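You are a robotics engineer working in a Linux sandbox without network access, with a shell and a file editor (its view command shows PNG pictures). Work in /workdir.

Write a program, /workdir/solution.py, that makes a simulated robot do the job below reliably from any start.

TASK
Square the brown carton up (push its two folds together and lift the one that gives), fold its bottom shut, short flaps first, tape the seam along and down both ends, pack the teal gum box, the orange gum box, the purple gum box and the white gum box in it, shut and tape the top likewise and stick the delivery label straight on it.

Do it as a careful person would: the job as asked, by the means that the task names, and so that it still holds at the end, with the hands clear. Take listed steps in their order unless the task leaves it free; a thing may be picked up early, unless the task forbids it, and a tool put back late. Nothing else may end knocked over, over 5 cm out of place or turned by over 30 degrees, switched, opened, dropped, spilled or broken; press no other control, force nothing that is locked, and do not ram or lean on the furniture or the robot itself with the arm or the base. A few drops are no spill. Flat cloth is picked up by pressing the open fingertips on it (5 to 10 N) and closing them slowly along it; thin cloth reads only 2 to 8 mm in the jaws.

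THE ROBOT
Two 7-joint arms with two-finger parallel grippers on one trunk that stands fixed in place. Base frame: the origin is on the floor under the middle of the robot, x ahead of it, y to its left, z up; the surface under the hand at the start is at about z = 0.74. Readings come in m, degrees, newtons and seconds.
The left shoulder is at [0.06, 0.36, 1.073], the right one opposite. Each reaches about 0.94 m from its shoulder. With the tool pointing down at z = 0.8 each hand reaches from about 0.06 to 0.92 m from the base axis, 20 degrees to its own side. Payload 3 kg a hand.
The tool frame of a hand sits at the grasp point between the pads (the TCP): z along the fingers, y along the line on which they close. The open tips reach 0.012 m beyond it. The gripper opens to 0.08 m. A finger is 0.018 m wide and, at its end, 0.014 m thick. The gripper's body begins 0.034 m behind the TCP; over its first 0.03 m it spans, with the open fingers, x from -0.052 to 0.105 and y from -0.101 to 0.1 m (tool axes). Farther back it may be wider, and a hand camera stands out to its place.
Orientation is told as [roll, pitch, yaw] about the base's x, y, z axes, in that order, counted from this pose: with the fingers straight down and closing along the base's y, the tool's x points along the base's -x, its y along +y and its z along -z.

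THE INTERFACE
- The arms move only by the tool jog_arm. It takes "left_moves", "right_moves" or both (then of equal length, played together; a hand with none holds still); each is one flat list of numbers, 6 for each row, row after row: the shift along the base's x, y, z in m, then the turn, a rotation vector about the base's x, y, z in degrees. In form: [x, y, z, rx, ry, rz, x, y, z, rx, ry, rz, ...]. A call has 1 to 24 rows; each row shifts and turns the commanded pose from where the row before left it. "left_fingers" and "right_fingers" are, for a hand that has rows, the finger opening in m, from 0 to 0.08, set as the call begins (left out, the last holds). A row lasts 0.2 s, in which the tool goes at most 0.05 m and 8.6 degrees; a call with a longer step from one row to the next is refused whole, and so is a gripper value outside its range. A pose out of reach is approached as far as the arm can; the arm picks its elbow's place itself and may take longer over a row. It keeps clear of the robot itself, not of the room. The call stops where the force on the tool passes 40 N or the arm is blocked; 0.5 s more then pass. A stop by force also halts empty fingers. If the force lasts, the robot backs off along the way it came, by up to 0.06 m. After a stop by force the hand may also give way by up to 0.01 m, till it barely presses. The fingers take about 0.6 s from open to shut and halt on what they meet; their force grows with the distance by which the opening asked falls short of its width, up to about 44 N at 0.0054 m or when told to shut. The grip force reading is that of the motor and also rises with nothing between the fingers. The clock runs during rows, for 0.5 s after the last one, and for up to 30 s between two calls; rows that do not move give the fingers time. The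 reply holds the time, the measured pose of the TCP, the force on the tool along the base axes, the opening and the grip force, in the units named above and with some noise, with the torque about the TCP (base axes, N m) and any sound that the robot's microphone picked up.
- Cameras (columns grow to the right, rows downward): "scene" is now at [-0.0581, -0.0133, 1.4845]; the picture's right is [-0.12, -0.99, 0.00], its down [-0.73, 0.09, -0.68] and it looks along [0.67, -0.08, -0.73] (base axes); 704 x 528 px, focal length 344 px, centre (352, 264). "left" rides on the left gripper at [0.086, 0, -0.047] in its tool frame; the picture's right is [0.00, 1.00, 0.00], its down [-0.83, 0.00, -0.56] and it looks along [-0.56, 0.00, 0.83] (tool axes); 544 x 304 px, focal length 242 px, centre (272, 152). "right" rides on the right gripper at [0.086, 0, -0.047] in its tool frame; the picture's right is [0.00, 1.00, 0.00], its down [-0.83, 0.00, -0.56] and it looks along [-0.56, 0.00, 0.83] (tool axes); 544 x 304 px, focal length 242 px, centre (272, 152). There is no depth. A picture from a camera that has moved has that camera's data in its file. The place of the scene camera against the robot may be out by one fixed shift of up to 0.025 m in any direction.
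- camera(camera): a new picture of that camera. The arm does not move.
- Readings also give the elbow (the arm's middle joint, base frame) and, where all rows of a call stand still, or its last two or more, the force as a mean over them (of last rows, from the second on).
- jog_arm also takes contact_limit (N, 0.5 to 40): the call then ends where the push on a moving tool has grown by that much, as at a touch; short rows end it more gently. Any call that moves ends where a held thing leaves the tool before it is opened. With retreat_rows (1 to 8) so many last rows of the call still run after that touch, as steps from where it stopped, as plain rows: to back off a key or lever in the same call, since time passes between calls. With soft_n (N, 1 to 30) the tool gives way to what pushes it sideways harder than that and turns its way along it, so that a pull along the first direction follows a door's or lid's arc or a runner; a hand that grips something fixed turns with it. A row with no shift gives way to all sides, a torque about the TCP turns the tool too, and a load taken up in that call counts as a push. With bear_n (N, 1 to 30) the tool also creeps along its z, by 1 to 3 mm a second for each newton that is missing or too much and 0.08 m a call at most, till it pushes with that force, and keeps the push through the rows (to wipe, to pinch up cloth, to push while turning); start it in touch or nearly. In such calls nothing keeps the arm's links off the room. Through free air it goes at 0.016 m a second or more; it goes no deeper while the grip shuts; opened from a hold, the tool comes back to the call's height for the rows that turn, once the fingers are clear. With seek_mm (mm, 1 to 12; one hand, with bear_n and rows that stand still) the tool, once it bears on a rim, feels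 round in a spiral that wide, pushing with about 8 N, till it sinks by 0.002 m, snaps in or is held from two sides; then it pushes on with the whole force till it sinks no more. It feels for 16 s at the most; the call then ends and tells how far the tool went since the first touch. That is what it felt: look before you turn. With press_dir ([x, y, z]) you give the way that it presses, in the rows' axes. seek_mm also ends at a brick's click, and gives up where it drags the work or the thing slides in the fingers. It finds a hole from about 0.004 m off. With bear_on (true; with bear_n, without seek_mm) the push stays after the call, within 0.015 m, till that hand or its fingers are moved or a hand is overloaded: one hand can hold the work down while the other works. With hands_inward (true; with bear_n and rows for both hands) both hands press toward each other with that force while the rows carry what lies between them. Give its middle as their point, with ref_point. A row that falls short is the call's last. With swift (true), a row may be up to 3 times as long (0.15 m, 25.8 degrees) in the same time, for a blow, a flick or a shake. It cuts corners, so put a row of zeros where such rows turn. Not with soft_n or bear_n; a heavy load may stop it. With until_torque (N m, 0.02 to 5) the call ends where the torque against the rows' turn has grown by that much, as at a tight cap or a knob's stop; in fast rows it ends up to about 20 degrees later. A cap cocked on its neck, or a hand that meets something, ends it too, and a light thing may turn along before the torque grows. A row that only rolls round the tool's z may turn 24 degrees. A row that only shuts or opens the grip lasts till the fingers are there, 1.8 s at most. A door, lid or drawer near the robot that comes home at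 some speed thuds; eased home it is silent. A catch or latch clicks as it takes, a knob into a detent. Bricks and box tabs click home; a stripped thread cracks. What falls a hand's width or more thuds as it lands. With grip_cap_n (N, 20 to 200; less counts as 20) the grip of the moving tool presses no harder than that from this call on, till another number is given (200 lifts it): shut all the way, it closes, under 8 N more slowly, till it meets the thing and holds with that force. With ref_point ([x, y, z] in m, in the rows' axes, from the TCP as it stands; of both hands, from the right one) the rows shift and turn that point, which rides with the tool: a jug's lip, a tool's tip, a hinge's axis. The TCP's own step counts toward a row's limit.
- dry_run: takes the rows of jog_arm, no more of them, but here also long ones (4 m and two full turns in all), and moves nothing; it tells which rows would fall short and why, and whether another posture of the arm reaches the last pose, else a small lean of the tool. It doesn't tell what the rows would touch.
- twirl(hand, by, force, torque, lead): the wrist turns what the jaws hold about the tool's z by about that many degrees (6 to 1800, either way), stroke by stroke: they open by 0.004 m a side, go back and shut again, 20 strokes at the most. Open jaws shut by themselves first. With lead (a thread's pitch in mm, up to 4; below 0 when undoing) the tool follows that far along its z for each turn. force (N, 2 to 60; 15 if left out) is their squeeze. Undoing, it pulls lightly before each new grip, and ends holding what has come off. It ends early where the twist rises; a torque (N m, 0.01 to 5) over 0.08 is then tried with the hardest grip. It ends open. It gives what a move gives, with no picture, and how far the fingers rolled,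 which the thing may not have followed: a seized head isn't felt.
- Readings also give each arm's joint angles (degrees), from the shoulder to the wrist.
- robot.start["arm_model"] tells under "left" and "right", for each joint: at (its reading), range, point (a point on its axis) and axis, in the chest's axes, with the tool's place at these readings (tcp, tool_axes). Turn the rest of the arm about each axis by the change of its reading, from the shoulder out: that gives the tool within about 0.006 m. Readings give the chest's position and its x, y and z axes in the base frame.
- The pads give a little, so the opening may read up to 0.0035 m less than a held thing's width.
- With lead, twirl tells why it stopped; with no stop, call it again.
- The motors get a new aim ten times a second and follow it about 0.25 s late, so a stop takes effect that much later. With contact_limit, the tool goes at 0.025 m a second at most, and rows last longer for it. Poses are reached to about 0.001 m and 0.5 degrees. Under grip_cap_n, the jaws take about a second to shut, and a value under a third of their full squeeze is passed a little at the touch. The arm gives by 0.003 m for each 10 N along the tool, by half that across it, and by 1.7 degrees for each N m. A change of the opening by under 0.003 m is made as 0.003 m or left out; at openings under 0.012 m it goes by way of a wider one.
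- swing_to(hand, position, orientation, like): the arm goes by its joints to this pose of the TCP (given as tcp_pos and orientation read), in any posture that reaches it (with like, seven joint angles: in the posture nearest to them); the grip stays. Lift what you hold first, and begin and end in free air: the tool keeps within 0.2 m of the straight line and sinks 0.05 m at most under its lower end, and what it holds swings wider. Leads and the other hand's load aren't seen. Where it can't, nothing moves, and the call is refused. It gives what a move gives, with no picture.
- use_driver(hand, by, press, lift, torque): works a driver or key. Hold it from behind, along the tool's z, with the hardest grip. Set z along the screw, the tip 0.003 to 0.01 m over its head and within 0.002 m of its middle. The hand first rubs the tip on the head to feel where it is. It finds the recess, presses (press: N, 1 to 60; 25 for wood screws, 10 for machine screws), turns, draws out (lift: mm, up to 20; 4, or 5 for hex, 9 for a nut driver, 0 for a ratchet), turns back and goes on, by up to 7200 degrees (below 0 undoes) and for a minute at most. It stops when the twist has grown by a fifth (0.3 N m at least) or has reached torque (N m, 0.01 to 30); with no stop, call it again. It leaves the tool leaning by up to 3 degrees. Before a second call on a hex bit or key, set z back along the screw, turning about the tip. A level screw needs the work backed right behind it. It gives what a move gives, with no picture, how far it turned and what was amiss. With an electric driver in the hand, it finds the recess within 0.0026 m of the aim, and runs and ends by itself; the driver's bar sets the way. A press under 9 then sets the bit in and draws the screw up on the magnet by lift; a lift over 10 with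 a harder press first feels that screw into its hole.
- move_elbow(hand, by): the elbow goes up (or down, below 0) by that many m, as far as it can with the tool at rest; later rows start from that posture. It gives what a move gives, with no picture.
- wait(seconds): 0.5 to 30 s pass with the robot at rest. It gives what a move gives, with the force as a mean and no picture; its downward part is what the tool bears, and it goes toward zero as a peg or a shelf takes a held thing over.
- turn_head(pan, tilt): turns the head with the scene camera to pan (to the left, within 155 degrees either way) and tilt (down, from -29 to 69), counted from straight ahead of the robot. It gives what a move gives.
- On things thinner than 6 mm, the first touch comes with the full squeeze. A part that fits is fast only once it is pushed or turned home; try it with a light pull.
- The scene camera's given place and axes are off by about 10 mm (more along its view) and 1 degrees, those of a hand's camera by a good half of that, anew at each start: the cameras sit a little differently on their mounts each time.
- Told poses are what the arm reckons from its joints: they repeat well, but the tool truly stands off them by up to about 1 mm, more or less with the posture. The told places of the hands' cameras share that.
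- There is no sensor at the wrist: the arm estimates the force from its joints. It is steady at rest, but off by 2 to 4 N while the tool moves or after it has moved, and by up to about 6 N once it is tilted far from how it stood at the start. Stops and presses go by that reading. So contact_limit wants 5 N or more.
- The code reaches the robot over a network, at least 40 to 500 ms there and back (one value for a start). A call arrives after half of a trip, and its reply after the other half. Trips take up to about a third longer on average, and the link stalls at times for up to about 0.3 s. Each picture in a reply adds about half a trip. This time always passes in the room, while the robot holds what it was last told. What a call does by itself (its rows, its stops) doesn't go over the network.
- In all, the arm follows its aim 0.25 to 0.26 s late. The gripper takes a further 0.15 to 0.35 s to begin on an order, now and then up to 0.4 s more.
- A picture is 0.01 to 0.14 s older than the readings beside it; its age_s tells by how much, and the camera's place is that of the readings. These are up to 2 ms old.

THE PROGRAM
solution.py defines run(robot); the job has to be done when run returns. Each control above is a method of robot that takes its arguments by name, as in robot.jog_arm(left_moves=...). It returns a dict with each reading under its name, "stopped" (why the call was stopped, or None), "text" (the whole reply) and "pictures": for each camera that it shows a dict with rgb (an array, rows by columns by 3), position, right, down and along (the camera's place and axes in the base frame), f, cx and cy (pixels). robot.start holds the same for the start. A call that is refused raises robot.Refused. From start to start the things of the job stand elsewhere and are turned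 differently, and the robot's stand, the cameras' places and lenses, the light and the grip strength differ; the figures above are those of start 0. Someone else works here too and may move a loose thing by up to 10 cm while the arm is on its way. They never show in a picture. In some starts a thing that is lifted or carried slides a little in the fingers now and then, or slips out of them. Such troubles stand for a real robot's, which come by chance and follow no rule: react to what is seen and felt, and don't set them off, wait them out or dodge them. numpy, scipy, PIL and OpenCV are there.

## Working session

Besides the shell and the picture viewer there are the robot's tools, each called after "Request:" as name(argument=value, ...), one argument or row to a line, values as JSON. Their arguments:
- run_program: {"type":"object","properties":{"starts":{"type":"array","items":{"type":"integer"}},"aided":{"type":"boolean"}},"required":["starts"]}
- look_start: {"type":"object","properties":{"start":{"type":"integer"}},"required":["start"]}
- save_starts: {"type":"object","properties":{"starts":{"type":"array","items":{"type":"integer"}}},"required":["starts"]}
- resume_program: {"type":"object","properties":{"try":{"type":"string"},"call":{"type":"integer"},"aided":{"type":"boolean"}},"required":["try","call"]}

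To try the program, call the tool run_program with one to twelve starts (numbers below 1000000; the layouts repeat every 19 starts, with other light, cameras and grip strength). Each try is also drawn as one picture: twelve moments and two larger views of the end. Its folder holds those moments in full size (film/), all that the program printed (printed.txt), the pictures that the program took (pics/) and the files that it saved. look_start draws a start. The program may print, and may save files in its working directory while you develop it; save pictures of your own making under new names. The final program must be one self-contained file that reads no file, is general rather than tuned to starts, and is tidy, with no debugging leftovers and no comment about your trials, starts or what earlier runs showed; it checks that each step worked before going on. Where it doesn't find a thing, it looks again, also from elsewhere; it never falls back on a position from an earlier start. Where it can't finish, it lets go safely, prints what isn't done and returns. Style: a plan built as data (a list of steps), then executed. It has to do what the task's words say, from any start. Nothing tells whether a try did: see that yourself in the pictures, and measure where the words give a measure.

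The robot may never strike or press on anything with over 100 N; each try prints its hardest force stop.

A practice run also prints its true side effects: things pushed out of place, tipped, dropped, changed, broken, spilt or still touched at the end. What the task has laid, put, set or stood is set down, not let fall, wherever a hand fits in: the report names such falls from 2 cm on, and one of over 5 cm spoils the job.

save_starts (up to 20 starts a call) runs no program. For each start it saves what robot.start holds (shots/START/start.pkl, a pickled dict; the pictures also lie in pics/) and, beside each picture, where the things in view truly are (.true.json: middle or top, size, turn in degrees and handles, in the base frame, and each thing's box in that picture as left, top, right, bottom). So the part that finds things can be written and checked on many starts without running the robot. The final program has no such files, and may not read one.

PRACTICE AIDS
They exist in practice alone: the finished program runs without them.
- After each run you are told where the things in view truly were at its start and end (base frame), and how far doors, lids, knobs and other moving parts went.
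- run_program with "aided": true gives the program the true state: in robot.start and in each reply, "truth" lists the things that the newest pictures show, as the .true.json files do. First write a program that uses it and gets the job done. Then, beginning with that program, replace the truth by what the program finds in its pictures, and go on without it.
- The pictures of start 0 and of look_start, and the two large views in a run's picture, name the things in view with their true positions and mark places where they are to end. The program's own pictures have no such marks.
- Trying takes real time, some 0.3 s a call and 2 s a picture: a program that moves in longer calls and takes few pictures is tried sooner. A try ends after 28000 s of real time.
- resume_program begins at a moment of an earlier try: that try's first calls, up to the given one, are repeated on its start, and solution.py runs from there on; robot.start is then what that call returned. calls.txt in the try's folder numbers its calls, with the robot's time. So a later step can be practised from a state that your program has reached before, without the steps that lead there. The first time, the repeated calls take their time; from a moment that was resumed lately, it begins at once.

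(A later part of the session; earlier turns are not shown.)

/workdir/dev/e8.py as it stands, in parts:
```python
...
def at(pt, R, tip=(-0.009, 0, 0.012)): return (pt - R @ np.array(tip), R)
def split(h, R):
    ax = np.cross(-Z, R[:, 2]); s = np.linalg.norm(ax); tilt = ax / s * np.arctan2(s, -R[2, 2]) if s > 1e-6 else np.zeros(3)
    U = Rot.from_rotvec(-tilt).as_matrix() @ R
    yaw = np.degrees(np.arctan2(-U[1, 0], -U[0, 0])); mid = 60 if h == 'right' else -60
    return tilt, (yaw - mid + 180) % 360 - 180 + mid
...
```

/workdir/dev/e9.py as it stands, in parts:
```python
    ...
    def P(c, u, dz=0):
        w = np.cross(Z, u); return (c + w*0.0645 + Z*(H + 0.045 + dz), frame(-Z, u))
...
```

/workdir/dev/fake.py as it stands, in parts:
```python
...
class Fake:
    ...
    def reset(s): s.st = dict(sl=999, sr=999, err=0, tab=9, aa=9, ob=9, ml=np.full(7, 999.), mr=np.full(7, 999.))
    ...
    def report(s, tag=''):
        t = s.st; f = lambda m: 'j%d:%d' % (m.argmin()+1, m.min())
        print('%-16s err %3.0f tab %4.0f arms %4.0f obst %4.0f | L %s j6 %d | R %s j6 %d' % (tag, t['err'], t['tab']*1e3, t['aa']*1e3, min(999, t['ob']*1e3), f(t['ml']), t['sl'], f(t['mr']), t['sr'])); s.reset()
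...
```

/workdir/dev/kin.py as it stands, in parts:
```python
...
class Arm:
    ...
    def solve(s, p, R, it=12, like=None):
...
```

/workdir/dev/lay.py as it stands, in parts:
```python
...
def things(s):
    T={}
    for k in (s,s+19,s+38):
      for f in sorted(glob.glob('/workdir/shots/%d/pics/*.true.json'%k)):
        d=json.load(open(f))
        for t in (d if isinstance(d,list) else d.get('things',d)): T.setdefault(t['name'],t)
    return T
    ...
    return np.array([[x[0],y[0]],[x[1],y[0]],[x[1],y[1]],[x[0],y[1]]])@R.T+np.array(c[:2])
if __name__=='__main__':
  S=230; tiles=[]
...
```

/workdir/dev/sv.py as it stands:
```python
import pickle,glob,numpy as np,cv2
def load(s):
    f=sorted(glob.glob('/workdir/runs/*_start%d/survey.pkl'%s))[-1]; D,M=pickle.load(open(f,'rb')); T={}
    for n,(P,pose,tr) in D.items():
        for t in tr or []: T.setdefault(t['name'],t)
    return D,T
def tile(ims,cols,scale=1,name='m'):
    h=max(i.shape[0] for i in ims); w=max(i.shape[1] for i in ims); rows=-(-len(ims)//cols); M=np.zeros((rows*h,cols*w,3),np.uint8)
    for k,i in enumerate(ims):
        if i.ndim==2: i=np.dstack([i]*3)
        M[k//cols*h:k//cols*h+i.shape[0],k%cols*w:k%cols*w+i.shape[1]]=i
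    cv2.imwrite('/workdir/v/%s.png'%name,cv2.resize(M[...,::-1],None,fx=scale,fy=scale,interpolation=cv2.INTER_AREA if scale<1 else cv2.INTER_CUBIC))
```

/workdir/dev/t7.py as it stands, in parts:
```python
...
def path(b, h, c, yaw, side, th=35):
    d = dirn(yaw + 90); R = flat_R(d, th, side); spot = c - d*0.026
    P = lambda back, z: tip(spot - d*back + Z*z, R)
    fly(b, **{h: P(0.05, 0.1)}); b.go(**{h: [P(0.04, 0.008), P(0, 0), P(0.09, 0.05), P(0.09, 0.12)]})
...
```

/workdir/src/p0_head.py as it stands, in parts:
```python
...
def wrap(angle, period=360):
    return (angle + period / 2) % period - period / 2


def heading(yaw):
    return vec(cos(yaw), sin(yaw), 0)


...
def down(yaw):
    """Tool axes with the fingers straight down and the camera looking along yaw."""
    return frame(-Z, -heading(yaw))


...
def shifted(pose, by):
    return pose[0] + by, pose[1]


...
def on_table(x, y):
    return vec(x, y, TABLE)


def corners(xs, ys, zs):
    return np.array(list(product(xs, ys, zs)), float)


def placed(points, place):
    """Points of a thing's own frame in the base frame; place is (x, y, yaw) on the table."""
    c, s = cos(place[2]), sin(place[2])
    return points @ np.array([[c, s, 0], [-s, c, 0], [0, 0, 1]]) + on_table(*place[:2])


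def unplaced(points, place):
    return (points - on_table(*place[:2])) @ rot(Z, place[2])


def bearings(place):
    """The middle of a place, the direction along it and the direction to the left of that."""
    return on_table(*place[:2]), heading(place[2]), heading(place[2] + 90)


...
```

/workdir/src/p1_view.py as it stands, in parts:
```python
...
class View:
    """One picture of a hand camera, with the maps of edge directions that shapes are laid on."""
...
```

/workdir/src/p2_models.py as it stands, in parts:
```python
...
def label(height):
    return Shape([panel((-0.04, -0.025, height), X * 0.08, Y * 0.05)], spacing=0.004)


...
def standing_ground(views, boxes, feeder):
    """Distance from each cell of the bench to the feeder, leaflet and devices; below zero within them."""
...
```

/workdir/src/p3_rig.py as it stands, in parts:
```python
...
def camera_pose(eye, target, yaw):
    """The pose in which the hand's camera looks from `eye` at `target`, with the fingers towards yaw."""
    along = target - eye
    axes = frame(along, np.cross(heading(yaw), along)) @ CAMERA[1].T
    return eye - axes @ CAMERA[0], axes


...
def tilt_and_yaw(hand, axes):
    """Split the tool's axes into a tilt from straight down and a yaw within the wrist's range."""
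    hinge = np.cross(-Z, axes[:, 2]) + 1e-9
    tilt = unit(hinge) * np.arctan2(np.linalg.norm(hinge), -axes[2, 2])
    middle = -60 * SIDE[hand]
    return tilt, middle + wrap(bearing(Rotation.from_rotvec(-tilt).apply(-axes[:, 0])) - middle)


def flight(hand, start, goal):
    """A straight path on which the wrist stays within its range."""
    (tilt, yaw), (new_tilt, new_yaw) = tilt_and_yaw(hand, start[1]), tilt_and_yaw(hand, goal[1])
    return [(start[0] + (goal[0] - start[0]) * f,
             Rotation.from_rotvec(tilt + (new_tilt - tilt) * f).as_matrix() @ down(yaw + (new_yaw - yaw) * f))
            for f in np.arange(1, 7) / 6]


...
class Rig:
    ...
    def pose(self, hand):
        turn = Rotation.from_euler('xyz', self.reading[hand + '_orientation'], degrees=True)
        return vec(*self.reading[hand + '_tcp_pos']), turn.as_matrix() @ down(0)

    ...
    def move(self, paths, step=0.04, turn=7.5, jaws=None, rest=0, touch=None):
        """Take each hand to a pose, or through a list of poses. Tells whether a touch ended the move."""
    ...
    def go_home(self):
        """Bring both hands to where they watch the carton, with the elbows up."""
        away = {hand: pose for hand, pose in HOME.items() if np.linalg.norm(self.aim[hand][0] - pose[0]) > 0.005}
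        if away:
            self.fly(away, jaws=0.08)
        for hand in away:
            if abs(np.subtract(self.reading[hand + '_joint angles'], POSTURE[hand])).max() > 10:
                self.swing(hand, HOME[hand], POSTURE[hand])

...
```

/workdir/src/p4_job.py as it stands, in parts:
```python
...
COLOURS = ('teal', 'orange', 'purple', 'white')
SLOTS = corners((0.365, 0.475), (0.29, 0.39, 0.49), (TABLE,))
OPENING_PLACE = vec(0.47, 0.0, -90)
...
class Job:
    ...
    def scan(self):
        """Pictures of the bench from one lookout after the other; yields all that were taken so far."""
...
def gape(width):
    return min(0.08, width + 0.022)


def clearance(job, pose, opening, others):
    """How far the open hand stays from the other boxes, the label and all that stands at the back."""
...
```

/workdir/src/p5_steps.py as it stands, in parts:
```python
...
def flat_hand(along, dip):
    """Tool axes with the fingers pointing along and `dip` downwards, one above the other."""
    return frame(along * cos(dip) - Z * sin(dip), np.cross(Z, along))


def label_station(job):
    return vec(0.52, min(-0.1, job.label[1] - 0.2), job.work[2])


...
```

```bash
    rig.fly({'right': ASIDE['right'],
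             'left': camera_pose(middle - along * 0.13 + Z * 0.28, middle + Z * LABEL_HEIGHT, job.label[2])})
    job.label = job.seek('label', find_label, [rig.look('left')])
    middle, along, _ = bearings(job.label)
    hinge = middle + along * (LABEL_TAB - 0.04) + Z * LABEL_HEIGHT
    axes = flat_hand(along, 35)
    around = at(hinge - along * 0.012 + Z * 0.008, axes, y=0.01 * np.sign(axes[2, 1]))
    pinch = at(hinge, axes, z=0.026)
    rig.fly({'left': shifted(around, Z * 0.14 - along * 0.06)}, 0.02)
    rig.move({'left': shifted(around, -along * 0.04)}, 0.015)
    rig.move({'left': around}, 0.008, rest=2)
    rig.move({'left': pinch}, 0.003, jaws=0.0, rest=5)
    rig.move({'left': [shifted(pinch, Z * back / 2 - along * back) for back in (0.01, 0.03, 0.09)]}, 0.005)
    rig.rise(['left'], 0.12)


def stick_label(job):
    """Lay the label beside the seam, far end first, let go of its tab and press it on."""
    rig = job.rig
    peel_label(job)
    middle, along, across = bearings(job.carton)
    centre = middle + across * 0.033 + Z * (UPRIGHT + BOARD / 2)

    def pose(slope, height=0.0, back=0.0):
        hinge = centre + along * 0.04 + LABEL_PANEL * (Z * sin(slope) - along * cos(slope))
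        return at(hinge + Z * height, flat_hand(along, 58 - 0.44 * slope), z=0.027 + back)

    rig.fly({'left': pose(45, 0.08)})
    rig.move({'left': pose(45, 0.01)}, 0.02)
    rig.move({'left': [pose(slope) for slope in (45, 35, 25, 15, 7)] + [pose(0, 0.0005)]}, 0.005, rest=2)
    rig.move({'left': pose(0, 0.001)}, jaws=0.013, rest=4)
    rig.move({'left': pose(0, 0.001, 0.02)}, 0.005)
    rig.move({'left': pose(0, 0.05, 0.05)}, 0.01)
    press_label(job, centre)


def press_label(job, centre):
    rig, along = job.rig, heading(job.carton[2])
    spots = [at(centre + along * s, down(job.carton[2])) for s in (0.01, 0.03, -0.01, -0.03)]
    rig.fly({'left': raised(spots[0], 0.06)}, 0.018)
    for spot in spots:
        rig.move({'left': raised(spot, 0.02)}, 0.015)
        rig.press('left', spot, -0.008, 0.015, 10)
        rig.move({'left': raised(spot, 0.02)}, 0.006)
    rig.rise(['left'], 0.15)


def is_labelled(job):
    job.sight('sealed')
    for spot in blobs(job.views, 'white', UPRIGHT, 0.05):
        if (abs(unplaced(spot, job.carton)[:2]) < (HALF_LENGTH, HALF_WIDTH)).all():
            place, match = label(UPRIGHT + BOARD / 2).search(job.views, vec(*spot[:2], 0), 0.025, 90, 0.005)
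            return match > 0.5 and abs(wrap(place[2] - job.carton[2], 90)) < 8
    return False


E
cat > p6_plan.py <<'E'
# ---------------------------------------------------------------- the plan

Step = namedtuple('Step', 'name act done')


def reached(stage, *earlier):
    return lambda job: carton_is(job, stage, *earlier)


PLAN = [
    Step('find the things', survey, lambda job: job.ground is not None),
    Step('set the gum boxes aside', clear_bench, bench_is_clear),
    Step('draw the flat carton near', centre_flat, lambda job: carton_is(job, 'flat', place=OPENING_PLACE)),
    Step('square the carton up', square_up, reached('square', 'flat')),
    Step('stand it bottom up', stand_up, reached('standing', 'square')),
    Step('fold the short bottom flaps', fold_bottom_short, reached('short flaps in', 'standing')),
    Step('turn it lengthwise', turn_lengthwise, lambda job: carton_is(job, 'short flaps in', place=job.work)),
    Step('fold the long bottom flaps', fold_bottom_long, reached('bottom shut', 'short flaps in')),
    Step('tape the bottom', partial(tape_seam, height=ON_LEGS),
         lambda job: is_taped(job, ON_LEGS, 'bottom taped', 'bottom shut')),
    Step('tip it on end', lambda job: tip_over(job, (0, 0.1115), (0, 0.099), 45, 0.04), reached('on end', 'bottom taped')),
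    Step('tip it on its bottom', lambda job: tip_over(job, (-0.028, 0.099), (0, 0.0785), 55, 0.025),
         reached('open', 'on end')),
    Step('spread the long top flaps', spread_flaps, reached('spread', 'open')),
    *[Step(f'pack the {colour} gum box', partial(pack, colour=colour), lambda job, colour=colour: colour in job.packed)
      for colour in COLOURS],
    Step('fold the short top flaps', fold_top_short, reached('top short flaps in', 'spread')),
    Step('fold the long top flaps', fold_top_long, reached('top shut', 'top short flaps in')),
    Step('tape the top', partial(tape_seam, height=UPRIGHT), lambda job: is_taped(job, UPRIGHT, 'sealed', 'top shut')),
    Step('make way to the label', make_way, lambda job: carton_is(job, 'sealed', place=label_station(job))),
    Step('stick the label on', stick_label, is_labelled),
]
ATTEMPTS = 3


def carry_out(job, step, troubles):
    """Do a step until its check passes; tells whether it has."""
    for attempt in range(ATTEMPTS + 1):
        try:
            if step.done(job):
                return True
            if attempt < ATTEMPTS:
                step.act(job)
        except troubles as trouble:
            print(f'{step.name}: {trouble}')
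            job.rig.let_go()
    return False


def run(robot):
    job = Job(robot)
    for number, step in enumerate(PLAN):
        if not carry_out(job, step, (Trouble, robot.Refused)):
            job.rig.let_go()
            print('Not done:', '; '.join(later.name for later in PLAN[number:]))
            return
    job.rig.go_home()
    print('The carton is packed, taped and labelled.')
E
cd ../dev; cat > o1.py <<'E'
for f in ('p0_head','p1_view','p2_models','p3_rig'): exec(open('/workdir/src/%s.py'%f).read())
from kin import Arm
for h,s in SIDE.items():
    a=Arm(h); like=np.radians([11,-12,0,132,0,54,11]); a.q=like.copy(); P=(vec(.48,.28*s,1.08),down(0)); a.solve(*P,40,like); print(np.round(np.degrees(a.q)))
    for p in flight(h,P,HOME[h]): e=a.solve(*p)
    print(h,e,np.round(np.degrees(a.q)).astype(int).tolist(),HOME[h][0],np.round(a.P[3],3),tilt_and_yaw(h,HOME[h][1]))
E
python3 o1.py
```

```text
[ 11. -21.  -0. 140.  -0.  62.  11.]
left (np.float64(5.558049685633556e-13), np.float64(2.5444685743786146e-15)) [25, -23, 0, 137, 14, 67, -15] [0.42674238 0.14174456 1.11808629] [0.014 0.381 1.396] (array([-2.08115447e-01,  8.86533753e-02,  1.00857977e-09]), np.float64(-34.704524354027484))
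[ 11. -21.  -0. 140.  -0.  62.  11.]
right (np.float64(3.37661150723213e-13), np.float64(9.027542238559973e-15)) [25, -23, 0, 137, 14, 67, -15] [ 0.42674238 -0.14174456  1.11808629] [ 0.014 -0.381  1.396] (array([2.08115449e-01, 8.86533753e-02, 1.00857977e-09]), np.float64(34.704524234334684))
```

```bash
cd /workdir/dev; sed -i "s/^POSTURE = .*/POSTURE = [25, -23, 0, 137, 14, 67, -15]/; s/POSTURE\[hand\]/POSTURE/g" ../src/p3_rig.py; python3 - <<'E'
from lay import things
from sv import load
T=things(0); 
for n,t in T.items():
    if 'carton ' not in n or 'inside' in n: print(n,{k:v for k,v in t.items() if k not in('box','name')})
D,T=load(0); print([n for n in T if 'carton' not in n])
for s in range(19):
    T=things(s); print(s,[ (n[:8],t.get('centre'),t.get('yaw')) for n,t in T.items() if n in('brown carton','delivery label','red tape gun') or 'card' in n or 'leaf' in n or 'instr' in n])
E
```

```text
brown carton {'centre': [0.54, -0.164, 0.742], 'size': [0.19, 0.096, 0.004], 'yaw': -136.0, 'tilt': 0, 'foot_top_z': [0.74, 0.743]}
teal gum box {'centre': [0.566, 0.025, 0.758], 'size': [0.045, 0.07, 0.036], 'yaw': -92.0, 'tilt': 0, 'foot_top_z': [0.74, 0.776]}
brown carton inside {'top': [0.511, -0.134, 0.806], 'size': [0.178, 0.113], 'yaw': -136.0}
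orange gum box {'centre': [0.506, 0.109, 0.758], 'size': [0.045, 0.07, 0.036], 'yaw': -76.0, 'tilt': 0, 'foot_top_z': [0.74, 0.776]}
purple gum box {'centre': [0.671, 0.003, 0.758], 'size': [0.045, 0.07, 0.036], 'yaw': -151.0, 'tilt': 0, 'foot_top_z': [0.74, 0.776]}
white gum box {'centre': [0.635, 0.112, 0.758], 'size': [0.045, 0.07, 0.036], 'yaw': -17.0, 'tilt': 0, 'foot_top_z': [0.74, 0.776]}
delivery label {'centre': [0.764, 0.11, 0.815], 'size': [0.05, 0.08, 0.0], 'yaw': -96.0, 'tilt': 0, 'foot_top_z': [0.815, 0.816]}
white lead {'centre': [0.591, 0.28, 0.743], 'corners': [[0.533, 0.314, 0.742], [0.526, 0.246, 0.742], [0.686, 0.232, 0.746], [0.686, 0.328, 0.746]], 'top_z': 0.746}
['teal gum box', 'orange gum box', 'purple gum box', 'white gum box', 'delivery label', 'white lead', 'white plug', 'label feeder', 'red tape gun', 'green plug']
0 [('brown ca', [0.54, -0.164, 0.742], -136.0), ('delivery', [0.764, 0.11, 0.815], -96.0)]
1 [('brown ca', [0.737, -0.069, 0.742], -105.0), ('delivery', [0.881, 0.177, 0.815], -82.0), ('red tape', [0.652, -0.373, 0.769], -22.0)]
2 [('brown ca', [0.573, -0.233, 0.742], -72.0), ('delivery', [0.742, 0.001, 0.815], -86.0)]
3 [('brown ca', [0.653, -0.061, 0.742], -76.0), ('delivery', [0.763, 0.193, 0.815], -80.0)]
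4 [('brown ca', [0.622, -0.096, 0.742], -106.0), ('delivery', [0.799, 0.151, 0.815], -91.0), ('red tape', [0.695, -0.445, 0.769], 9.0)]
5 [('brown ca', [0.613, 0.023, 0.742], -119.0), ('delivery', [0.875, 0.169, 0.815], -82.0)]
6 [('brown ca', [0.704, -0.144, 0.742], -103.0), ('delivery', [0.814, 0.112, 0.815], -88.0), ('red tape', [0.658, -0.509, 0.769], -8.0)]
7 [('brown ca', [0.758, -0.235, 0.742], -96.0), ('delivery', [0.877, -0.003, 0.815], -89.0), ('red tape', [0.663, -0.548, 0.769], -6.0)]
8 [('brown ca', [0.56, -0.08, 0.742], -108.0), ('delivery', [0.668, 0.177, 0.815], -79.0)]
9 [('delivery', [0.89, 0.16, 0.815], -63.0), ('red tape', [0.672, -0.393, 0.769], -6.0)]
10 [('brown ca', [0.681, -0.236, 0.742], -87.0), ('delivery', [0.795, 0.062, 0.815], -86.0)]
11 [('brown ca', [0.75, -0.124, 0.742], -123.0), ('delivery', [0.859, 0.079, 0.815], -96.0)]
12 [('brown ca', [0.502, -0.188, 0.742], -103.0), ('delivery', [0.799, 0.067, 0.815], -87.0)]
13 [('brown ca', [0.7, -0.077, 0.742], -79.0), ('delivery', [0.757, 0.163, 0.815], -72.0), ('red tape', [0.732, -0.37, 0.769], -3.0)]
14 [('brown ca', [0.556, -0.104, 0.742], -78.0), ('delivery', [0.791, 0.141, 0.815], -92.0), ('red tape', [0.665, -0.417, 0.769], -4.0)]
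15 [('brown ca', [0.537, -0.195, 0.742], -132.0), ('delivery', [0.758, 0.083, 0.815], -91.0)]
16 [('brown ca', [0.63, -0.23, 0.742], -131.0), ('delivery', [0.771, 0.043, 0.815], -91.0), ('red tape', [0.66, -0.544, 0.769], -4.0)]
17 [('brown ca', [0.611, -0.124, 0.742], -116.0), ('delivery', [0.798, 0.111, 0.815], -103.0)]
18 [('brown ca', [0.66, -0.2, 0.742], -89.0), ('delivery', [0.735, 0.013, 0.815], -83.0)]
```

```bash
cd /workdir/dev; cat > o2.py <<'E'
import sys,glob,pickle,time
for f in sorted(glob.glob('/workdir/src/p*.py')): exec(open(f).read())
import fake; from fake import Fake; from lay import things; from sv import load
CAL=pickle.load(open('cal.pkl','rb'))
Fake.dry=None
_sw=Fake.swing_to
def feel(s,hand,pose,start,limit,sense,goal,stiffness,stride=0.004):
    s.move({hand:pose(start)}); x=start+0.016 if limit<0 else (start+limit)/2; s.move({hand:pose(x)}); return x
Rig.feel=feel; Rig.holds=lambda s,h,width=None: True; Rig.look=lambda s,h: None
Job.sight=lambda s,*st: (s.rig.go_home(),st[0])[1]
def seek_box(s,c,views=()):
    if s.pending is not None: s.boxes[c]=(s.pending,BOX_RESTS[0]); s.pending=None
Job.seek_box=seek_box
Job.seek=lambda s,what,find,views=(): s.gun if 'gun' in what else s.label
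coverage=lambda *a: 1
_sd=set_down
def set_down(rig,hand,pose,width,opening):
    _sd(rig,hand,pose,width,opening)
    if width!=HANDLE and pose[0][1]>0.2: J.pending=vec(*pose[0][:2],90*(width>0.06))
_bg=descend_and_grip
def descend_and_grip(rig,hand,pose,width):
    _bg(rig,hand,pose,width)
    if width!=HANDLE and pose[0][1]<0.28:
        t,y=tilt_and_yaw(hand,pose[1]); c=min(J.boxes,key=lambda c:np.hypot(*(J.boxes[c][0][:2]-pose[0][:2])))
        print('   ',c,hand,np.round(pose[0][:2],2),'tilt %.0f yaw %.0f w %.0f room %.0f'%(np.degrees(np.linalg.norm(t)),y,width*1e3,1e3*clearance(J,pose,gape(width),[b for n,b in J.boxes.items() if n!=c])))
def setup(s):
    global J
    T=things(s)
    if s<10: D,T2=load(s); T={**T2,**T}
    F=Fake(); J=Job(F); J.pending=None
    pl=lambda n,o=0: vec(*T[n]['centre'][:2],wrap(T[n]['yaw']+o))
    J.carton=pl('brown carton'); J.label=pl('delivery label',90)
    g=pl('red tape gun') if 'red tape gun' in T else vec(.66,-.46,0); J.gun=vec(*placed(vec(.036,.0096,0),g)[:2],g[2])
    J.boxes={c:(pl(c+' gum box',90),BOX_RESTS[0]) for c in COLOURS if c+' gum box' in T}
    J.work[0]=np.clip(J.label[0]-0.235,0.515,0.53)
    if s<10: J.ground=standing_ground([View(D[h+str(k)][0],h,D[h+str(k)][1],.08,CAL[s][h]) for h in HANDS for k in range(4)],J.boxes.values(),J.label)
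    else:
        loc=unplaced(GRID,J.label); tk=(abs(loc[...,0]-.04)<.055)&(abs(loc[...,1])<.06); tk|=(GRID[...,0]>max(.76,J.label[0]+.02))&(GRID[...,1]>J.label[1]-.5); tk=np.maximum.accumulate(tk,axis=0)
        J.ground=CELL*(ndimage.distance_transform_edt(~tk)-ndimage.distance_transform_edt(tk))
    def obst(P):
        d=ndimage.map_coordinates(J.ground,((P-GRID[0,0])[:,:2]/CELL).T,order=1,mode='nearest'); z=P[:,2]-TABLE
        leaf=P[:,1]<J.label[1]-.06; h=np.where(leaf,np.minimum(-2.7*d,.265),.08); h=np.where(d<0,h,0)
        a=np.where(d>0,np.maximum(d,z-.08*~leaf-0*leaf),np.where(leaf&(h<.265),(z-h)/2.9,z-h))
        return np.where(P[:,1]<J.label[1]-.5,1,a)
    F.obst=obst
    return F,J
if __name__=='__main__':
    which=[int(x) for x in sys.argv[2].split(',')]
    for s in eval(sys.argv[1]):
        F,J=setup(s); print('== start',s); J.rig.go_home()
        for k in which:
            st=PLAN[k]
            if k==0:
                for _ in J.scan(): pass
            else:
                if k==3: J.carton=OPENING_PLACE
                if k>6 and k!=20: J.carton=J.work
                if k==20: J.carton=label_station(J)
                if k in (4,5,6): J.carton=OPENING_PLACE
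                try: st.act(J)
                except Trouble as e: print('TROUBLE',e)
            if k in(8,18): st.done(J)
            J.rig.go_home(); F.report('%d %s'%(k,st.name[:13]))
E
python3 o2.py '[2]' 0,1,2,3,4,5,6,7,8,9,10,11,12,13,14,15,16,17,18,19,20
```

```text
== start 2
0 find the thin  err 266 tab  123 arms  115 obst   43 | L j2:0 j6 41 | R j4:29 j6 31
    teal left [ 0.55 -0.04] tilt 0 yaw 13 w 45 room 20
    orange left [0.58 0.07] tilt 0 yaw 17 w 45 room 33
    white left [0.45 0.11] tilt 0 yaw -97 w 45 room 51
    purple left [ 0.67 -0.03] tilt 15 yaw -2 w 70 room 14
1 set the gum b  err   0 tab   56 arms  115 obst   22 | L j4:1 j6 -14 | R j4:28 j6 66
2 draw the flat  err   0 tab   55 arms  115 obst  157 | L j4:28 j6 66 | R j4:34 j6 17
3 square the ca  err   0 tab    0 arms  115 obst  158 | L j4:23 j6 12 | R j4:21 j6 18
4 stand it bott  err   0 tab    7 arms  114 obst  154 | L j4:19 j6 34 | R j4:19 j6 31
5 fold the shor  err   0 tab  147 arms   43 obst  187 | L j4:34 j6 43 | R j4:34 j6 43
6 turn it lengt  err   0 tab  238 arms  115 obst  174 | L j4:36 j6 41 | R j4:28 j6 66
7 fold the long  err   0 tab  145 arms   54 obst  117 | L j4:32 j6 34 | R j4:36 j6 41
8 tape the bott  err   0 tab   63 arms   45 obst  101 | L j4:17 j6 29 | R j4:5 j6 22
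9 tip it on end  err   0 tab   24 arms  110 obst  112 | L j4:22 j6 30 | R j4:26 j6 40
10 tip it on its err   0 tab   14 arms  110 obst  114 | L j4:19 j6 26 | R j4:22 j6 34
11 spread the lo err   0 tab  113 arms   23 obst  112 | L j4:35 j6 21 | R j4:37 j6 28
12 pack the teal err   0 tab   72 arms  115 obst  120 | L j4:2 j6 0 | R j4:28 j6 66
13 pack the oran err   0 tab   72 arms  115 obst  145 | L j4:1 j6 0 | R j4:28 j6 66
14 pack the purp err   0 tab   72 arms  115 obst  120 | L j4:21 j6 11 | R j4:28 j6 66
15 pack the whit err   0 tab   72 arms  115 obst  145 | L j4:5 j6 3 | R j4:28 j6 66
16 fold the shor err   0 tab  105 arms   24 obst   25 | L j4:37 j6 57 | R j4:20 j6 16
17 fold the long err   0 tab   29 arms   22 obst  112 | L j4:29 j6 26 | R j4:32 j6 40
18 tape the top  err   0 tab   63 arms   45 obst   72 | L j4:15 j6 19 | R j4:6 j6 22
19 make way to t err   0 tab  146 arms  115 obst  160 | L j4:28 j6 66 | R j4:34 j6 27
20 stick the lab err   0 tab   19 arms  115 obst   41 | L j4:37 j6 17 | R j4:28 j6 66
```

```bash
cd /workdir/dev; python3 - <<'E'
p=open('../src/p4_job.py').read()
p=p.replace("SLOTS = corners((0.365, 0.475), (0.29, 0.39, 0.49), (TABLE,))","SLOTS = np.array([on_table(0.46, y) for y in (0.59, 0.49, 0.39, 0.29)] + [on_table(0.36, 0.26)])")
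open('../src/p4_job.py','w').write(p)
E
cat > o3.py <<'E'
exec(open('o2.py').read().split("if __name__")[0])
F,J=setup(2); J.rig.go_home(); F.reset()
for k,_ in enumerate(J.scan()): F.report(str(k))
J.rig.go_home(); F.report('home')
E
python3 o3.py; (python3 o2.py 'range(0,10)' 1,2,19,20 > /tmp/a.txt & python3 o2.py 'range(10,19)' 1,2,19,20 > /tmp/b.txt; wait); cat /tmp/a.txt /tmp/b.txt | grep -v "tilt 0 .* w 45 room [1-9][0-9]" | cut -c1-110
```

```text
0                err   0 tab  315 arms  134 obst  244 | L j4:36 j6 51 | R j4:29 j6 54
1                err   0 tab  321 arms  216 obst  245 | L j4:43 j6 56 | R j4:35 j6 58
2                err   0 tab  346 arms  232 obst  267 | L j4:48 j6 52 | R j4:45 j6 49
3                err   0 tab  311 arms  222 obst  235 | L j4:48 j6 43 | R j4:37 j6 31
4                err   0 tab  312 arms  250 obst  236 | L j4:25 j6 41 | R j4:29 j6 32
5                err   8 tab  370 arms  214 obst  292 | L j4:16 j6 67 | R j4:35 j6 73
home             err 266 tab  123 arms  115 obst   43 | L j2:0 j6 146 | R j4:37 j6 69
== start 0
    white left [0.64 0.11] tilt 0 yaw -17 w 70 room 25
    purple left [0.67 0.  ] tilt 0 yaw 29 w 70 room 36
1 set the gum b  err   0 tab   69 arms  115 obst   60 | L j4:17 j6 8 | R j4:28 j6 53
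2 draw the flat  err   0 tab   55 arms  115 obst  192 | L j4:28 j6 66 | R j4:28 j6 13
19 make way to t err   0 tab  146 arms  115 obst  168 | L j4:28 j6 66 | R j4:37 j6 30
20 stick the lab err  15 tab   19 arms  115 obst   41 | L j6:0 j6 -33 | R j4:28 j6 66
== start 1
    purple left [0.8  0.11] tilt 15 yaw -2 w 45 room 18
1 set the gum b  err   0 tab   56 arms  115 obst   32 | L j4:11 j6 -15 | R j4:28 j6 53
2 draw the flat  err   0 tab   55 arms  115 obst  149 | L j4:28 j6 66 | R j4:34 j6 17
19 make way to t err   0 tab  146 arms  115 obst  305 | L j4:28 j6 66 | R j4:37 j6 30
20 stick the lab err 345 tab   19 arms  115 obst   41 | L j2:0 j6 62 | R j4:28 j6 66
== start 2
    purple left [ 0.67 -0.03] tilt 15 yaw -2 w 70 room 14
1 set the gum b  err   0 tab   56 arms  115 obst   22 | L j7:6 j6 -4 | R j4:28 j6 53
2 draw the flat  err   0 tab   55 arms  115 obst  157 | L j4:28 j6 66 | R j4:34 j6 17
19 make way to t err   0 tab  146 arms  115 obst  160 | L j4:28 j6 66 | R j4:34 j6 27
20 stick the lab err   0 tab   19 arms  115 obst   41 | L j4:37 j6 17 | R j4:28 j6 66
== start 3
    purple left [0.68 0.14] tilt 15 yaw -116 w 45 room 20
1 set the gum b  err   0 tab   63 arms  115 obst   26 | L j4:17 j6 9 | R j4:28 j6 53
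2 draw the flat  err   0 tab   55 arms  115 obst  106 | L j4:28 j6 66 | R j4:34 j6 17
19 make way to t err   0 tab  146 arms  115 obst  213 | L j4:28 j6 66 | R j4:37 j6 30
20 stick the lab err   0 tab   19 arms  115 obst   41 | L j5:33 j6 9 | R j4:29 j6 66
== start 4
    white left [0.73 0.06] tilt 30 yaw -6 w 45 room 16
    purple left [0.79 0.27] tilt 30 yaw 1 w 70 room -15
1 set the gum b  err 170 tab   25 arms  115 obst   -6 | L j5:0 j6 -33 | R j4:28 j6 53
2 draw the flat  err   0 tab   55 arms  115 obst  206 | L j4:28 j6 66 | R j4:34 j6 17
19 make way to t err   0 tab  146 arms  115 obst  216 | L j4:28 j6 66 | R j4:37 j6 30
20 stick the lab err   3 tab   19 arms  115 obst   41 | L j6:0 j6 -33 | R j4:28 j6 66
== start 5
    purple left [0.79 0.1 ] tilt 30 yaw 36 w 45 room 9
1 set the gum b  err  41 tab   25 arms  115 obst   54 | L j7:0 j6 0 | R j4:28 j6 53
2 draw the flat  err   0 tab   55 arms  115 obst  213 | L j4:28 j6 66 | R j4:34 j6 18
19 make way to t err   0 tab  146 arms  115 obst  261 | L j4:28 j6 66 | R j4:37 j6 30
20 stick the lab err   1 tab   19 arms  115 obst   41 | L j6:13 j6 -19 | R j4:28 j6 66
== start 6
    purple left [0.71 0.01] tilt 0 yaw -98 w 70 room 31
1 set the gum b  err   0 tab   69 arms  115 obst   38 | L j4:17 j6 10 | R j4:28 j6 53
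2 draw the flat  err   0 tab   55 arms  115 obst  116 | L j4:28 j6 66 | R j4:34 j6 17
19 make way to t err   0 tab  146 arms  115 obst  226 | L j4:28 j6 66 | R j4:37 j6 30
20 stick the lab err   0 tab   19 arms  115 obst   41 | L j6:2 j6 -30 | R j4:28 j6 66
== start 7
    white right [ 0.82 -0.08] tilt 15 yaw 12 w 70 room 13
1 set the gum b  err   0 tab   56 arms   30 obst   15 | L j4:17 j6 8 | R j4:28 j6 35
2 draw the flat  err   0 tab   55 arms  115 obst   87 | L j4:28 j6 66 | R j4:34 j6 17
19 make way to t err   0 tab  146 arms  115 obst  255 | L j4:28 j6 66 | R j4:33 j6 27
20 stick the lab err  48 tab   19 arms  115 obst   42 | L j4:21 j6 -1 | R j4:28 j6 66
== start 8
    white left [0.56 0.2 ] tilt 0 yaw 20 w 70 room 12
    purple left [0.75 0.01] tilt 15 yaw 32 w 70 room 20
1 set the gum b  err   0 tab   56 arms  115 obst   33 | L j7:3 j6 -7 | R j4:28 j6 53
2 draw the flat  err   0 tab   55 arms  115 obst  176 | L j4:28 j6 66 | R j4:34 j6 17
19 make way to t err   0 tab  146 arms  115 obst  146 | L j4:28 j6 66 | R j4:37 j6 30
20 stick the lab err   0 tab   19 arms  115 obst   42 | L j4:31 j6 17 | R j4:28 j6 66
== start 10
    white left [0.7  0.04] tilt 15 yaw -3 w 45 room 18
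    purple right [ 0.73 -0.06] tilt 0 yaw 32 w 70 room 18
1 set the gum b  err   0 tab   56 arms   63 obst   40 | L j4:8 j6 -17 | R j4:28 j6 40
2 draw the flat  err   0 tab   55 arms  115 obst   79 | L j4:28 j6 66 | R j4:34 j6 18
19 make way to t err   0 tab  146 arms  115 obst  202 | L j4:28 j6 66 | R j4:37 j6 28
20 stick the lab err   0 tab   19 arms  115 obst   41 | L j4:37 j6 5 | R j4:28 j6 66
== start 11
    white left [0.77 0.07] tilt 15 yaw 38 w 70 room 16
1 set the gum b  err   0 tab   56 arms  115 obst   27 | L j7:3 j6 -6 | R j4:28 j6 53
2 draw the flat  err   0 tab   55 arms  115 obst   93 | L j4:28 j6 66 | R j4:34 j6 17
19 make way to t err   0 tab  146 arms  115 obst  259 | L j4:28 j6 66 | R j4:37 j6 29
20 stick the lab err 329 tab   19 arms  115 obst   41 | L j2:0 j6 62 | R j4:28 j6 66
== start 12
    orange right [ 0.71 -0.14] tilt 0 yaw -1 w 70 room 56
1 set the gum b  err   0 tab   69 arms   63 obst   75 | L j4:14 j6 8 | R j4:28 j6 40
2 draw the flat  err   0 tab   55 arms  115 obst  266 | L j4:28 j6 66 | R j4:25 j6 10
19 make way to t err   0 tab  146 arms  115 obst  206 | L j4:28 j6 66 | R j4:37 j6 29
20 stick the lab err   0 tab   19 arms  115 obst   41 | L j6:31 j6 -1 | R j4:28 j6 66
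== start 13
    orange left [0.67 0.17] tilt 15 yaw -14 w 70 room 14
1 set the gum b  err   0 tab   56 arms  115 obst   27 | L j4:10 j6 -16 | R j4:28 j6 53
2 draw the flat  err   0 tab   55 arms  115 obst   55 | L j4:28 j6 66 | R j4:34 j6 17
19 make way to t err   0 tab  146 arms  115 obst  205 | L j4:28 j6 66 | R j4:37 j6 30
20 stick the lab err   0 tab   19 arms  115 obst   41 | L j4:37 j6 21 | R j4:29 j6 66
== start 14
    orange left [0.69 0.18] tilt 15 yaw -28 w 45 room 21
1 set the gum b  err   0 tab   56 arms  115 obst   49 | L j4:10 j6 -15 | R j4:28 j6 53
2 draw the flat  err   0 tab   55 arms  115 obst  183 | L j4:28 j6 66 | R j4:34 j6 17
19 make way to t err   0 tab  146 arms  115 obst  206 | L j4:28 j6 66 | R j4:37 j6 30
20 stick the lab err   5 tab   19 arms  115 obst   41 | L j6:0 j6 -33 | R j4:28 j6 66
== start 15
    white left [0.68 0.13] tilt 15 yaw -41 w 70 room 14
    purple left [ 0.72 -0.07] tilt 30 yaw -13 w 70 room -7
1 set the gum b  err  38 tab   25 arms  115 obst   -6 | L j7:0 j6 -22 | R j4:28 j6 53
2 draw the flat  err   0 tab   55 arms  115 obst  203 | L j4:28 j6 66 | R j4:26 j6 11
19 make way to t err   0 tab  146 arms  115 obst  170 | L j4:28 j6 66 | R j4:37 j6 29
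20 stick the lab err   0 tab   19 arms  115 obst   42 | L j5:30 j6 4 | R j4:28 j6 66
== start 16
    purple right [ 0.78 -0.09] tilt 30 yaw 39 w 70 room -77
1 set the gum b  err   0 tab   25 arms   30 obst  -29 | L j4:17 j6 8 | R j4:28 j6 8
2 draw the flat  err   0 tab   55 arms  115 obst  122 | L j4:28 j6 66 | R j4:34 j6 15
19 make way to t err   0 tab  146 arms  115 obst  173 | L j4:28 j6 66 | R j4:37 j6 28
20 stick the lab err   0 tab   19 arms  115 obst   41 | L j4:37 j6 6 | R j4:28 j6 66
== start 17
    purple left [0.67 0.09] tilt 0 yaw 29 w 70 room 30
1 set the gum b  err   0 tab   69 arms  115 obst   56 | L j4:13 j6 7 | R j4:28 j6 53
2 draw the flat  err   0 tab   55 arms  115 obst  175 | L j4:28 j6 66 | R j4:34 j6 17
19 make way to t err   0 tab  146 arms  115 obst  195 | L j4:28 j6 66 | R j4:37 j6 30
20 stick the lab err  24 tab   19 arms  115 obst   42 | L j6:0 j6 -33 | R j4:28 j6 66
== start 18
    purple left [0.61 0.05] tilt 0 yaw 10 w 70 room 27
    teal left [0.75 0.15] tilt 15 yaw -10 w 45 room -46
1 set the gum b  err   0 tab   56 arms  115 obst  -14 | L j4:11 j6 -15 | R j4:28 j6 53
2 draw the flat  err   0 tab   55 arms  115 obst   67 | L j4:28 j6 66 | R j4:34 j6 17
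19 make way to t err   0 tab  146 arms  115 obst  153 | L j4:28 j6 66 | R j4:34 j6 27
20 stick the lab err   0 tab   19 arms  115 obst   42 | L j4:37 j6 21 | R j4:29 j6 66Traceback (most recent call last):
  File "/workdir/dev/o2.py", line 50, in <module>
    F,J=setup(s); print('== start',s); J.rig.go_home()
        ~~~~~^^^
  File "/workdir/dev/o2.py", line 32, in setup
    J.carton=pl('brown carton'); J.label=pl('delivery label',90)
             ~~^^^^^^^^^^^^^^^^
  File "/workdir/dev/o2.py", line 31, in <lambda>
    pl=lambda n,o=0: vec(*T[n]['centre'][:2],wrap(T[n]['yaw']+o))
                          ~^^^
KeyError: 'brown carton'
```

```bash
cd /workdir/dev; cat > o4.py <<'E'
for f in ('p0_head','p1_view','p2_models','p3_rig','p4_job','p5_steps'): exec(open('/workdir/src/%s.py'%f).read())
from kin import Arm; from lay import things
L=[vec(*things(s)['delivery label']['centre'][:2],things(s)['delivery label']['yaw']+90) for s in range(19)]
def dense(a,b,n=3):
    P=[a]+flight('left',a,b); out=[]
    for p,q in zip(P,P[1:]): out+=flight('left',p,q)[1::2]
    return out
for dip in (35,42):
 for o in (0,30,50,70):
  res=[]
  for lab in L:
    a=Arm('left'); like=np.radians([11-o,-12,o,132,-.25*o,54,11]); a.q=like.copy(); P=(vec(.48,.28,1.08),down(0)); a.solve(*P,40,like)
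    m,al,_=bearings(lab); hinge=m+al*(LABEL_TAB-.04)+Z*.075; ax=flat_hand(al,dip); pinch=at(hinge,ax,z=.026)
    c,u,w=bearings(vec(.52,min(-.1,lab[1]-.2),5)); ce=c+w*.033+Z*.1
    lay=lambda sl,h=0: at(ce+u*.04+.054*(Z*sin(sl)-u*cos(sl))+Z*h,flat_hand(u,58-.44*sl),z=.027)
    way=[P,camera_pose(m-al*.13+Z*.28,m+Z*.075,lab[2]),shifted(pinch,Z*.14-al*.06),shifted(pinch,-al*.04),pinch,shifted(pinch,Z*.165-al*.09),lay(45,.08),lay(45),lay(0)]
    j6=[];mg=999;er=0;el=9
    for p,q in zip(way,way[1:]):
        mm=999
        for x in dense(p,q):
            e=a.solve(*x,5); er=max(er,e[0]); mm=min(mm,np.degrees(a.q[5])); mg=min(mg,np.degrees(np.minimum(a.q-a.lo,a.hi-a.q)).min()); el=min(el,a.P[3][2],a.P[4][2])
        j6.append(mm)
    res.append((min(j6[:5]),min(j6[5:]),mg,er,el))
  r=np.array(res); print(dip,o,'pick',r[:,0].astype(int).tolist(),'\n      lay',r[:,1].astype(int).tolist(),'margin %.0f err %.0f low %.2f'%(r[:,2].min(),r[:,3].max(),r[:,4].min()))
E
python3 o4.py; python3 - <<'E'
import sys; sys.path.insert(0,'/workdir/dev')
from sv import *
D,T=load(4); D2,_=load(7); tile([D['purple'][0]['rgb'],D['left2'][0]['rgb'],D2['white'][0]['rgb'],load(9)[0]['white'][0]['rgb']],2,1.3)
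E
```

```text
35 0 pick [-2, 58, 23, 12, -7, 58, 5, 48, 18, 25, 14, 58, 12, 24, -5, 9, 12, -33, 26] 
      lay [10, 141, 30, 22, 7, 141, 10, 124, 31, 24, 20, 140, 18, 28, 8, 17, 18, -25, 33] margin 0 err 337 low 0.89
35 30 pick [9, 58, 31, 19, 10, 19, 17, 43, 20, 32, 25, 58, 23, 30, 10, 18, 21, 0, 33] 
      lay [16, 132, 37, 26, 16, 22, 22, 119, 29, 30, 29, 131, 27, 37, 16, 23, 26, 8, 40] margin 0 err 343 low 0.92
35 50 pick [14, 58, 36, 23, 16, 25, 23, 43, 21, 36, 30, 58, 28, 34, 16, 22, 26, 7, 38] 
      lay [19, 126, 41, 28, 20, 27, 26, 118, 28, 33, 33, 125, 31, 40, 20, 26, 30, 11, 43] margin 0 err 400 low 0.92
35 70 pick [19, 58, 40, 26, 20, 29, 27, 43, 23, 39, 34, 58, 32, 38, 20, 26, 30, 12, 42] 
      lay [21, 120, 44, 30, 22, 30, 29, 118, 27, 36, 36, 121, 35, 43, 22, 29, 33, 15, 46] margin 0 err 477 low 0.92
42 0 pick [0, 58, 19, 12, -2, 58, 2, 49, 18, 25, 11, 58, 9, 20, -1, 9, 9, -30, 22] 
      lay [4, 142, 28, 18, 1, 142, 11, 127, 26, 25, 20, 141, 18, 29, 2, 14, 17, -16, 31] margin 0 err 315 low 0.92
42 30 pick [10, 58, 31, 19, 11, 18, 18, 48, 20, 32, 24, 58, 23, 30, 11, 18, 22, 0, 34] 
      lay [12, 133, 35, 22, 13, 22, 20, 123, 24, 31, 27, 132, 26, 34, 13, 20, 24, 2, 37] margin 0 err 342 low 0.92
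42 50 pick [13, 58, 37, 23, 15, 24, 23, 48, 21, 36, 30, 58, 29, 34, 15, 22, 26, 5, 38] 
      lay [15, 127, 38, 24, 17, 26, 24, 122, 23, 34, 31, 125, 30, 37, 16, 23, 28, 8, 41] margin 0 err 394 low 0.92
42 70 pick [16, 58, 40, 25, 19, 28, 27, 48, 19, 38, 34, 58, 32, 38, 18, 25, 30, 10, 42] 
      lay [18, 122, 42, 26, 20, 30, 28, 122, 21, 37, 35, 121, 33, 39, 20, 26, 31, 12, 44] margin 0 err 467 low 0.92
```

View /workdir/v/m.png

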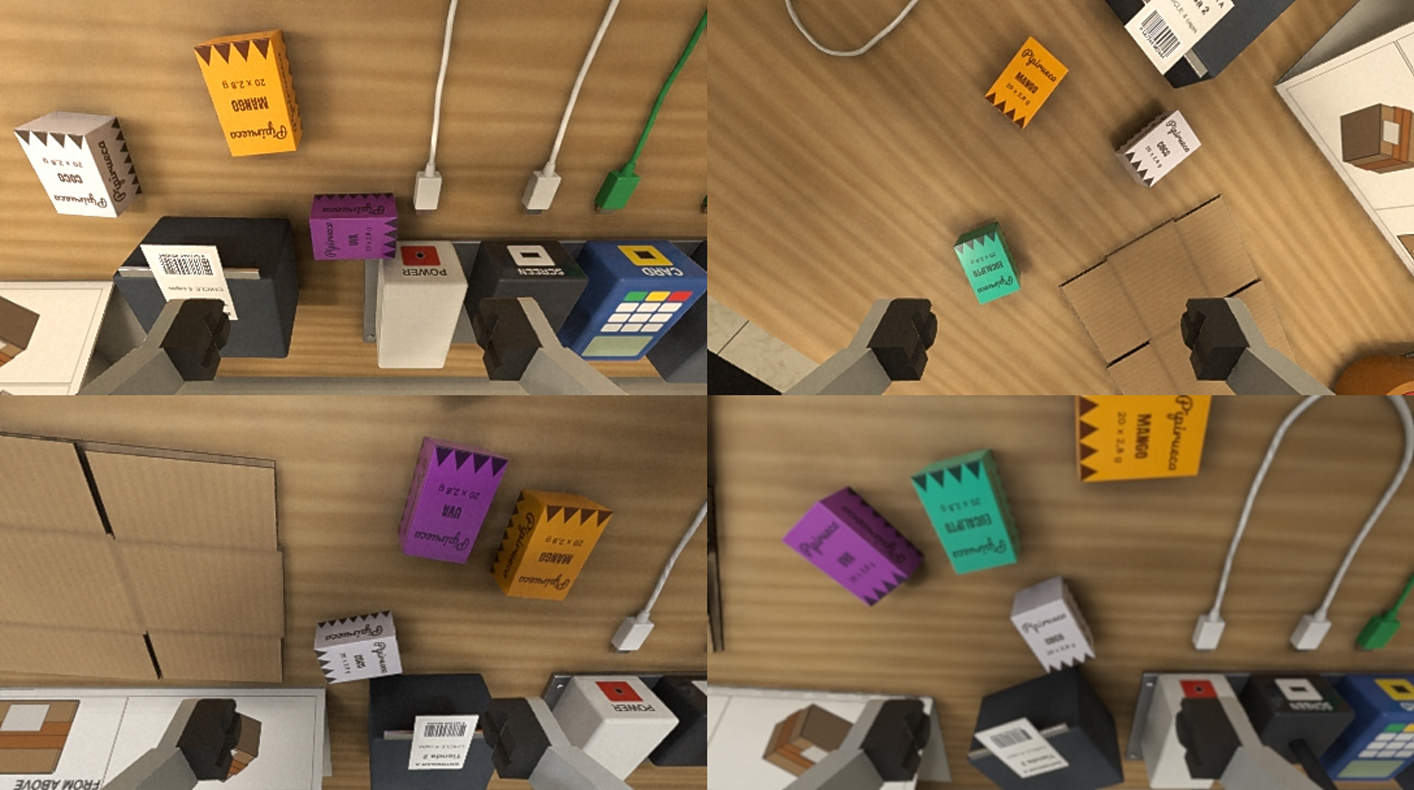

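```bash
cd /workdir/dev; cat > o4.py <<'E'
for f in ('p0_head','p1_view','p2_models','p3_rig','p4_job','p5_steps'): exec(open('/workdir/src/%s.py'%f).read())
from kin import Arm; from lay import things
L=[vec(*things(s)['delivery label']['centre'][:2],things(s)['delivery label']['yaw']+90) for s in range(19)]
def dense(a,b,n=3):
    P=[a]+flight('left',a,b); out=[]
    for p,q in zip(P,P[1:]): out+=flight('left',p,q)[1::2]
    return out
S=(vec(.62,.08,1.0),flat_hand(heading(10),35))
for j3 in (20,40,60,80):
  a=Arm('left'); like=np.radians([11-j3,-12,j3,132,-.25*j3,54,11]); a.q=like.copy(); P=(vec(.48,.28,1.08),down(0)); a.solve(*P,40,like)
  for x in dense(P,S): a.solve(*x,5)
  for k in (0,1):
    if k:
        l=a.q.copy(); l[0]-=.5; l[2]+=.2
        a.solve(*S,60,l)
    q0=a.q.copy(); print(j3,k,np.round(np.degrees(q0)).astype(int).tolist(),a.P[3].round(2))
    res=[]
    for lab in L:
        a.q=q0.copy()
        m,al,_=bearings(lab); hinge=m+al*(LABEL_TAB-.04)+Z*.075; ax=flat_hand(al,35); pinch=at(hinge,ax,z=.026)
        c,u,w=bearings(vec(.52,min(-.1,lab[1]-.2),5)); ce=c+w*.033+Z*.1
        lay=lambda sl,h=0: at(ce+u*.04+.054*(Z*sin(sl)-u*cos(sl))+Z*h,flat_hand(u,58-.44*sl),z=.027)
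        way=[S,shifted(pinch,Z*.14-al*.06),shifted(pinch,-al*.04),pinch,shifted(pinch,Z*.165-al*.09),lay(45,.08),lay(45),lay(0),at(ce+Z*.06,down(5))]
        j6=[];mg=999;er=0;el=9
        for p,q in zip(way,way[1:]):
            mm=999
            for x in dense(p,q):
                e=a.solve(*x,5); er=max(er,e[0]); mm=min(mm,np.degrees(a.q[5])); mg=min(mg,np.degrees(np.minimum(a.q-a.lo,a.hi-a.q)).min()); el=min(el,a.P[3][2],a.P[4][2])
            j6.append(mm)
        res.append((min(j6[:4]),min(j6[4:]),mg,er,el))
    a.q=q0.copy()
    r=np.array(res); print('  pick',r[:,0].astype(int).tolist(),'\n  lay',r[:,1].astype(int).tolist(),'margin %.0f err %.0f low %.2f'%(r[:,2].min(),r[:,3].max(),r[:,4].min()))
E
python3 o4.py
```

```text
20 0 [-8, 13, 40, 125, -99, 38, 30] [0.2  0.33 1.37]
  pick [19, 29, 38, 28, 20, 30, 28, 34, 27, 39, 36, 22, 34, 38, 20, 27, 32, 11, 38] 
  lay [20, 30, 44, 29, 22, 31, 29, 40, 28, 45, 37, 23, 35, 42, 22, 28, 33, 13, 46] margin 14 err 0 low 0.96
20 1 [-24, 18, 57, 126, -102, 44, 29] [0.21 0.35 1.36]
  pick [24, 36, 44, 32, 26, 36, 34, 39, 25, 45, 43, 29, 41, 44, 26, 33, 38, 17, 44] 
  lay [25, 37, 51, 33, 27, 38, 36, 46, 26, 53, 44, 30, 42, 47, 27, 34, 40, 19, 53] margin 16 err 0 low 0.96
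40 0 [-31, 22, 66, 126, -104, 48, 28] [0.23 0.37 1.35]
  pick [27, 38, 48, 35, 30, 39, 38, 41, 21, 49, 46, 31, 45, 48, 29, 37, 42, 21, 48] 
  lay [29, 41, 55, 36, 31, 42, 39, 50, 22, 58, 47, 34, 46, 51, 31, 38, 44, 23, 57] margin 16 err 0 low 0.95
40 1 [-38, 29, 74, 126, -107, 55, 26] [0.25 0.4  1.34]
  pick [34, 41, 55, 43, 36, 42, 44, 43, 42, 55, 50, 34, 49, 54, 36, 43, 48, 26, 55] 
  lay [36, 46, 60, 44, 37, 47, 45, 53, 15, 63, 53, 39, 51, 57, 37, 44, 49, 28, 62] margin 5 err 0 low 0.95
60 0 [-76, -44, 100, 133, -25, -3, -11] [0.08 0.12 1.29]
  pick [-33, -16, -10, -26, -32, -16, -23, -3, -28, -2, -15, -23, -17, -11, -32, -27, -21, -33, -7] 
  lay [-22, -8, 1, -13, -21, -8, -13, 2, -10, 4, -5, -15, -7, 0, -21, -15, -10, -25, 3] margin 0 err 18 low 0.89
60 1 [-76, -44, 100, 133, -25, -3, -10] [0.08 0.12 1.29]
  pick [-33, -16, -10, -26, -32, -16, -23, -3, -28, -2, -15, -23, -17, -11, -32, -27, -21, -33, -7] 
  lay [-22, -8, 1, -13, -21, -8, -13, 2, -10, 4, -5, -15, -7, 0, -21, -15, -10, -25, 3] margin 0 err 18 low 0.89
80 0 [-75, -45, 102, 134, -5, -4, -28] [0.08 0.11 1.28]
  pick [-33, -16, -10, -26, -31, -16, -22, -4, -27, -3, -15, -22, -16, -11, -32, -26, -20, -33, -8] 
  lay [-22, -9, 0, -13, -20, -8, -13, 1, -10, 3, -5, -15, -7, 0, -20, -15, -10, -25, 2] margin 0 err 17 low 0.89
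80 1 [-75, -45, 102, 134, -4, -4, -28] [0.08 0.11 1.28]
  pick [-33, -16, -10, -26, -31, -16, -22, -4, -27, -3, -15, -22, -16, -11, -32, -26, -20, -33, -8] 
  lay [-22, -9, 0, -13, -20, -8, -12, 1, -10, 3, -5, -15, -7, 0, -20, -15, -10, -25, 2] margin 0 err 17 low 0.89
```

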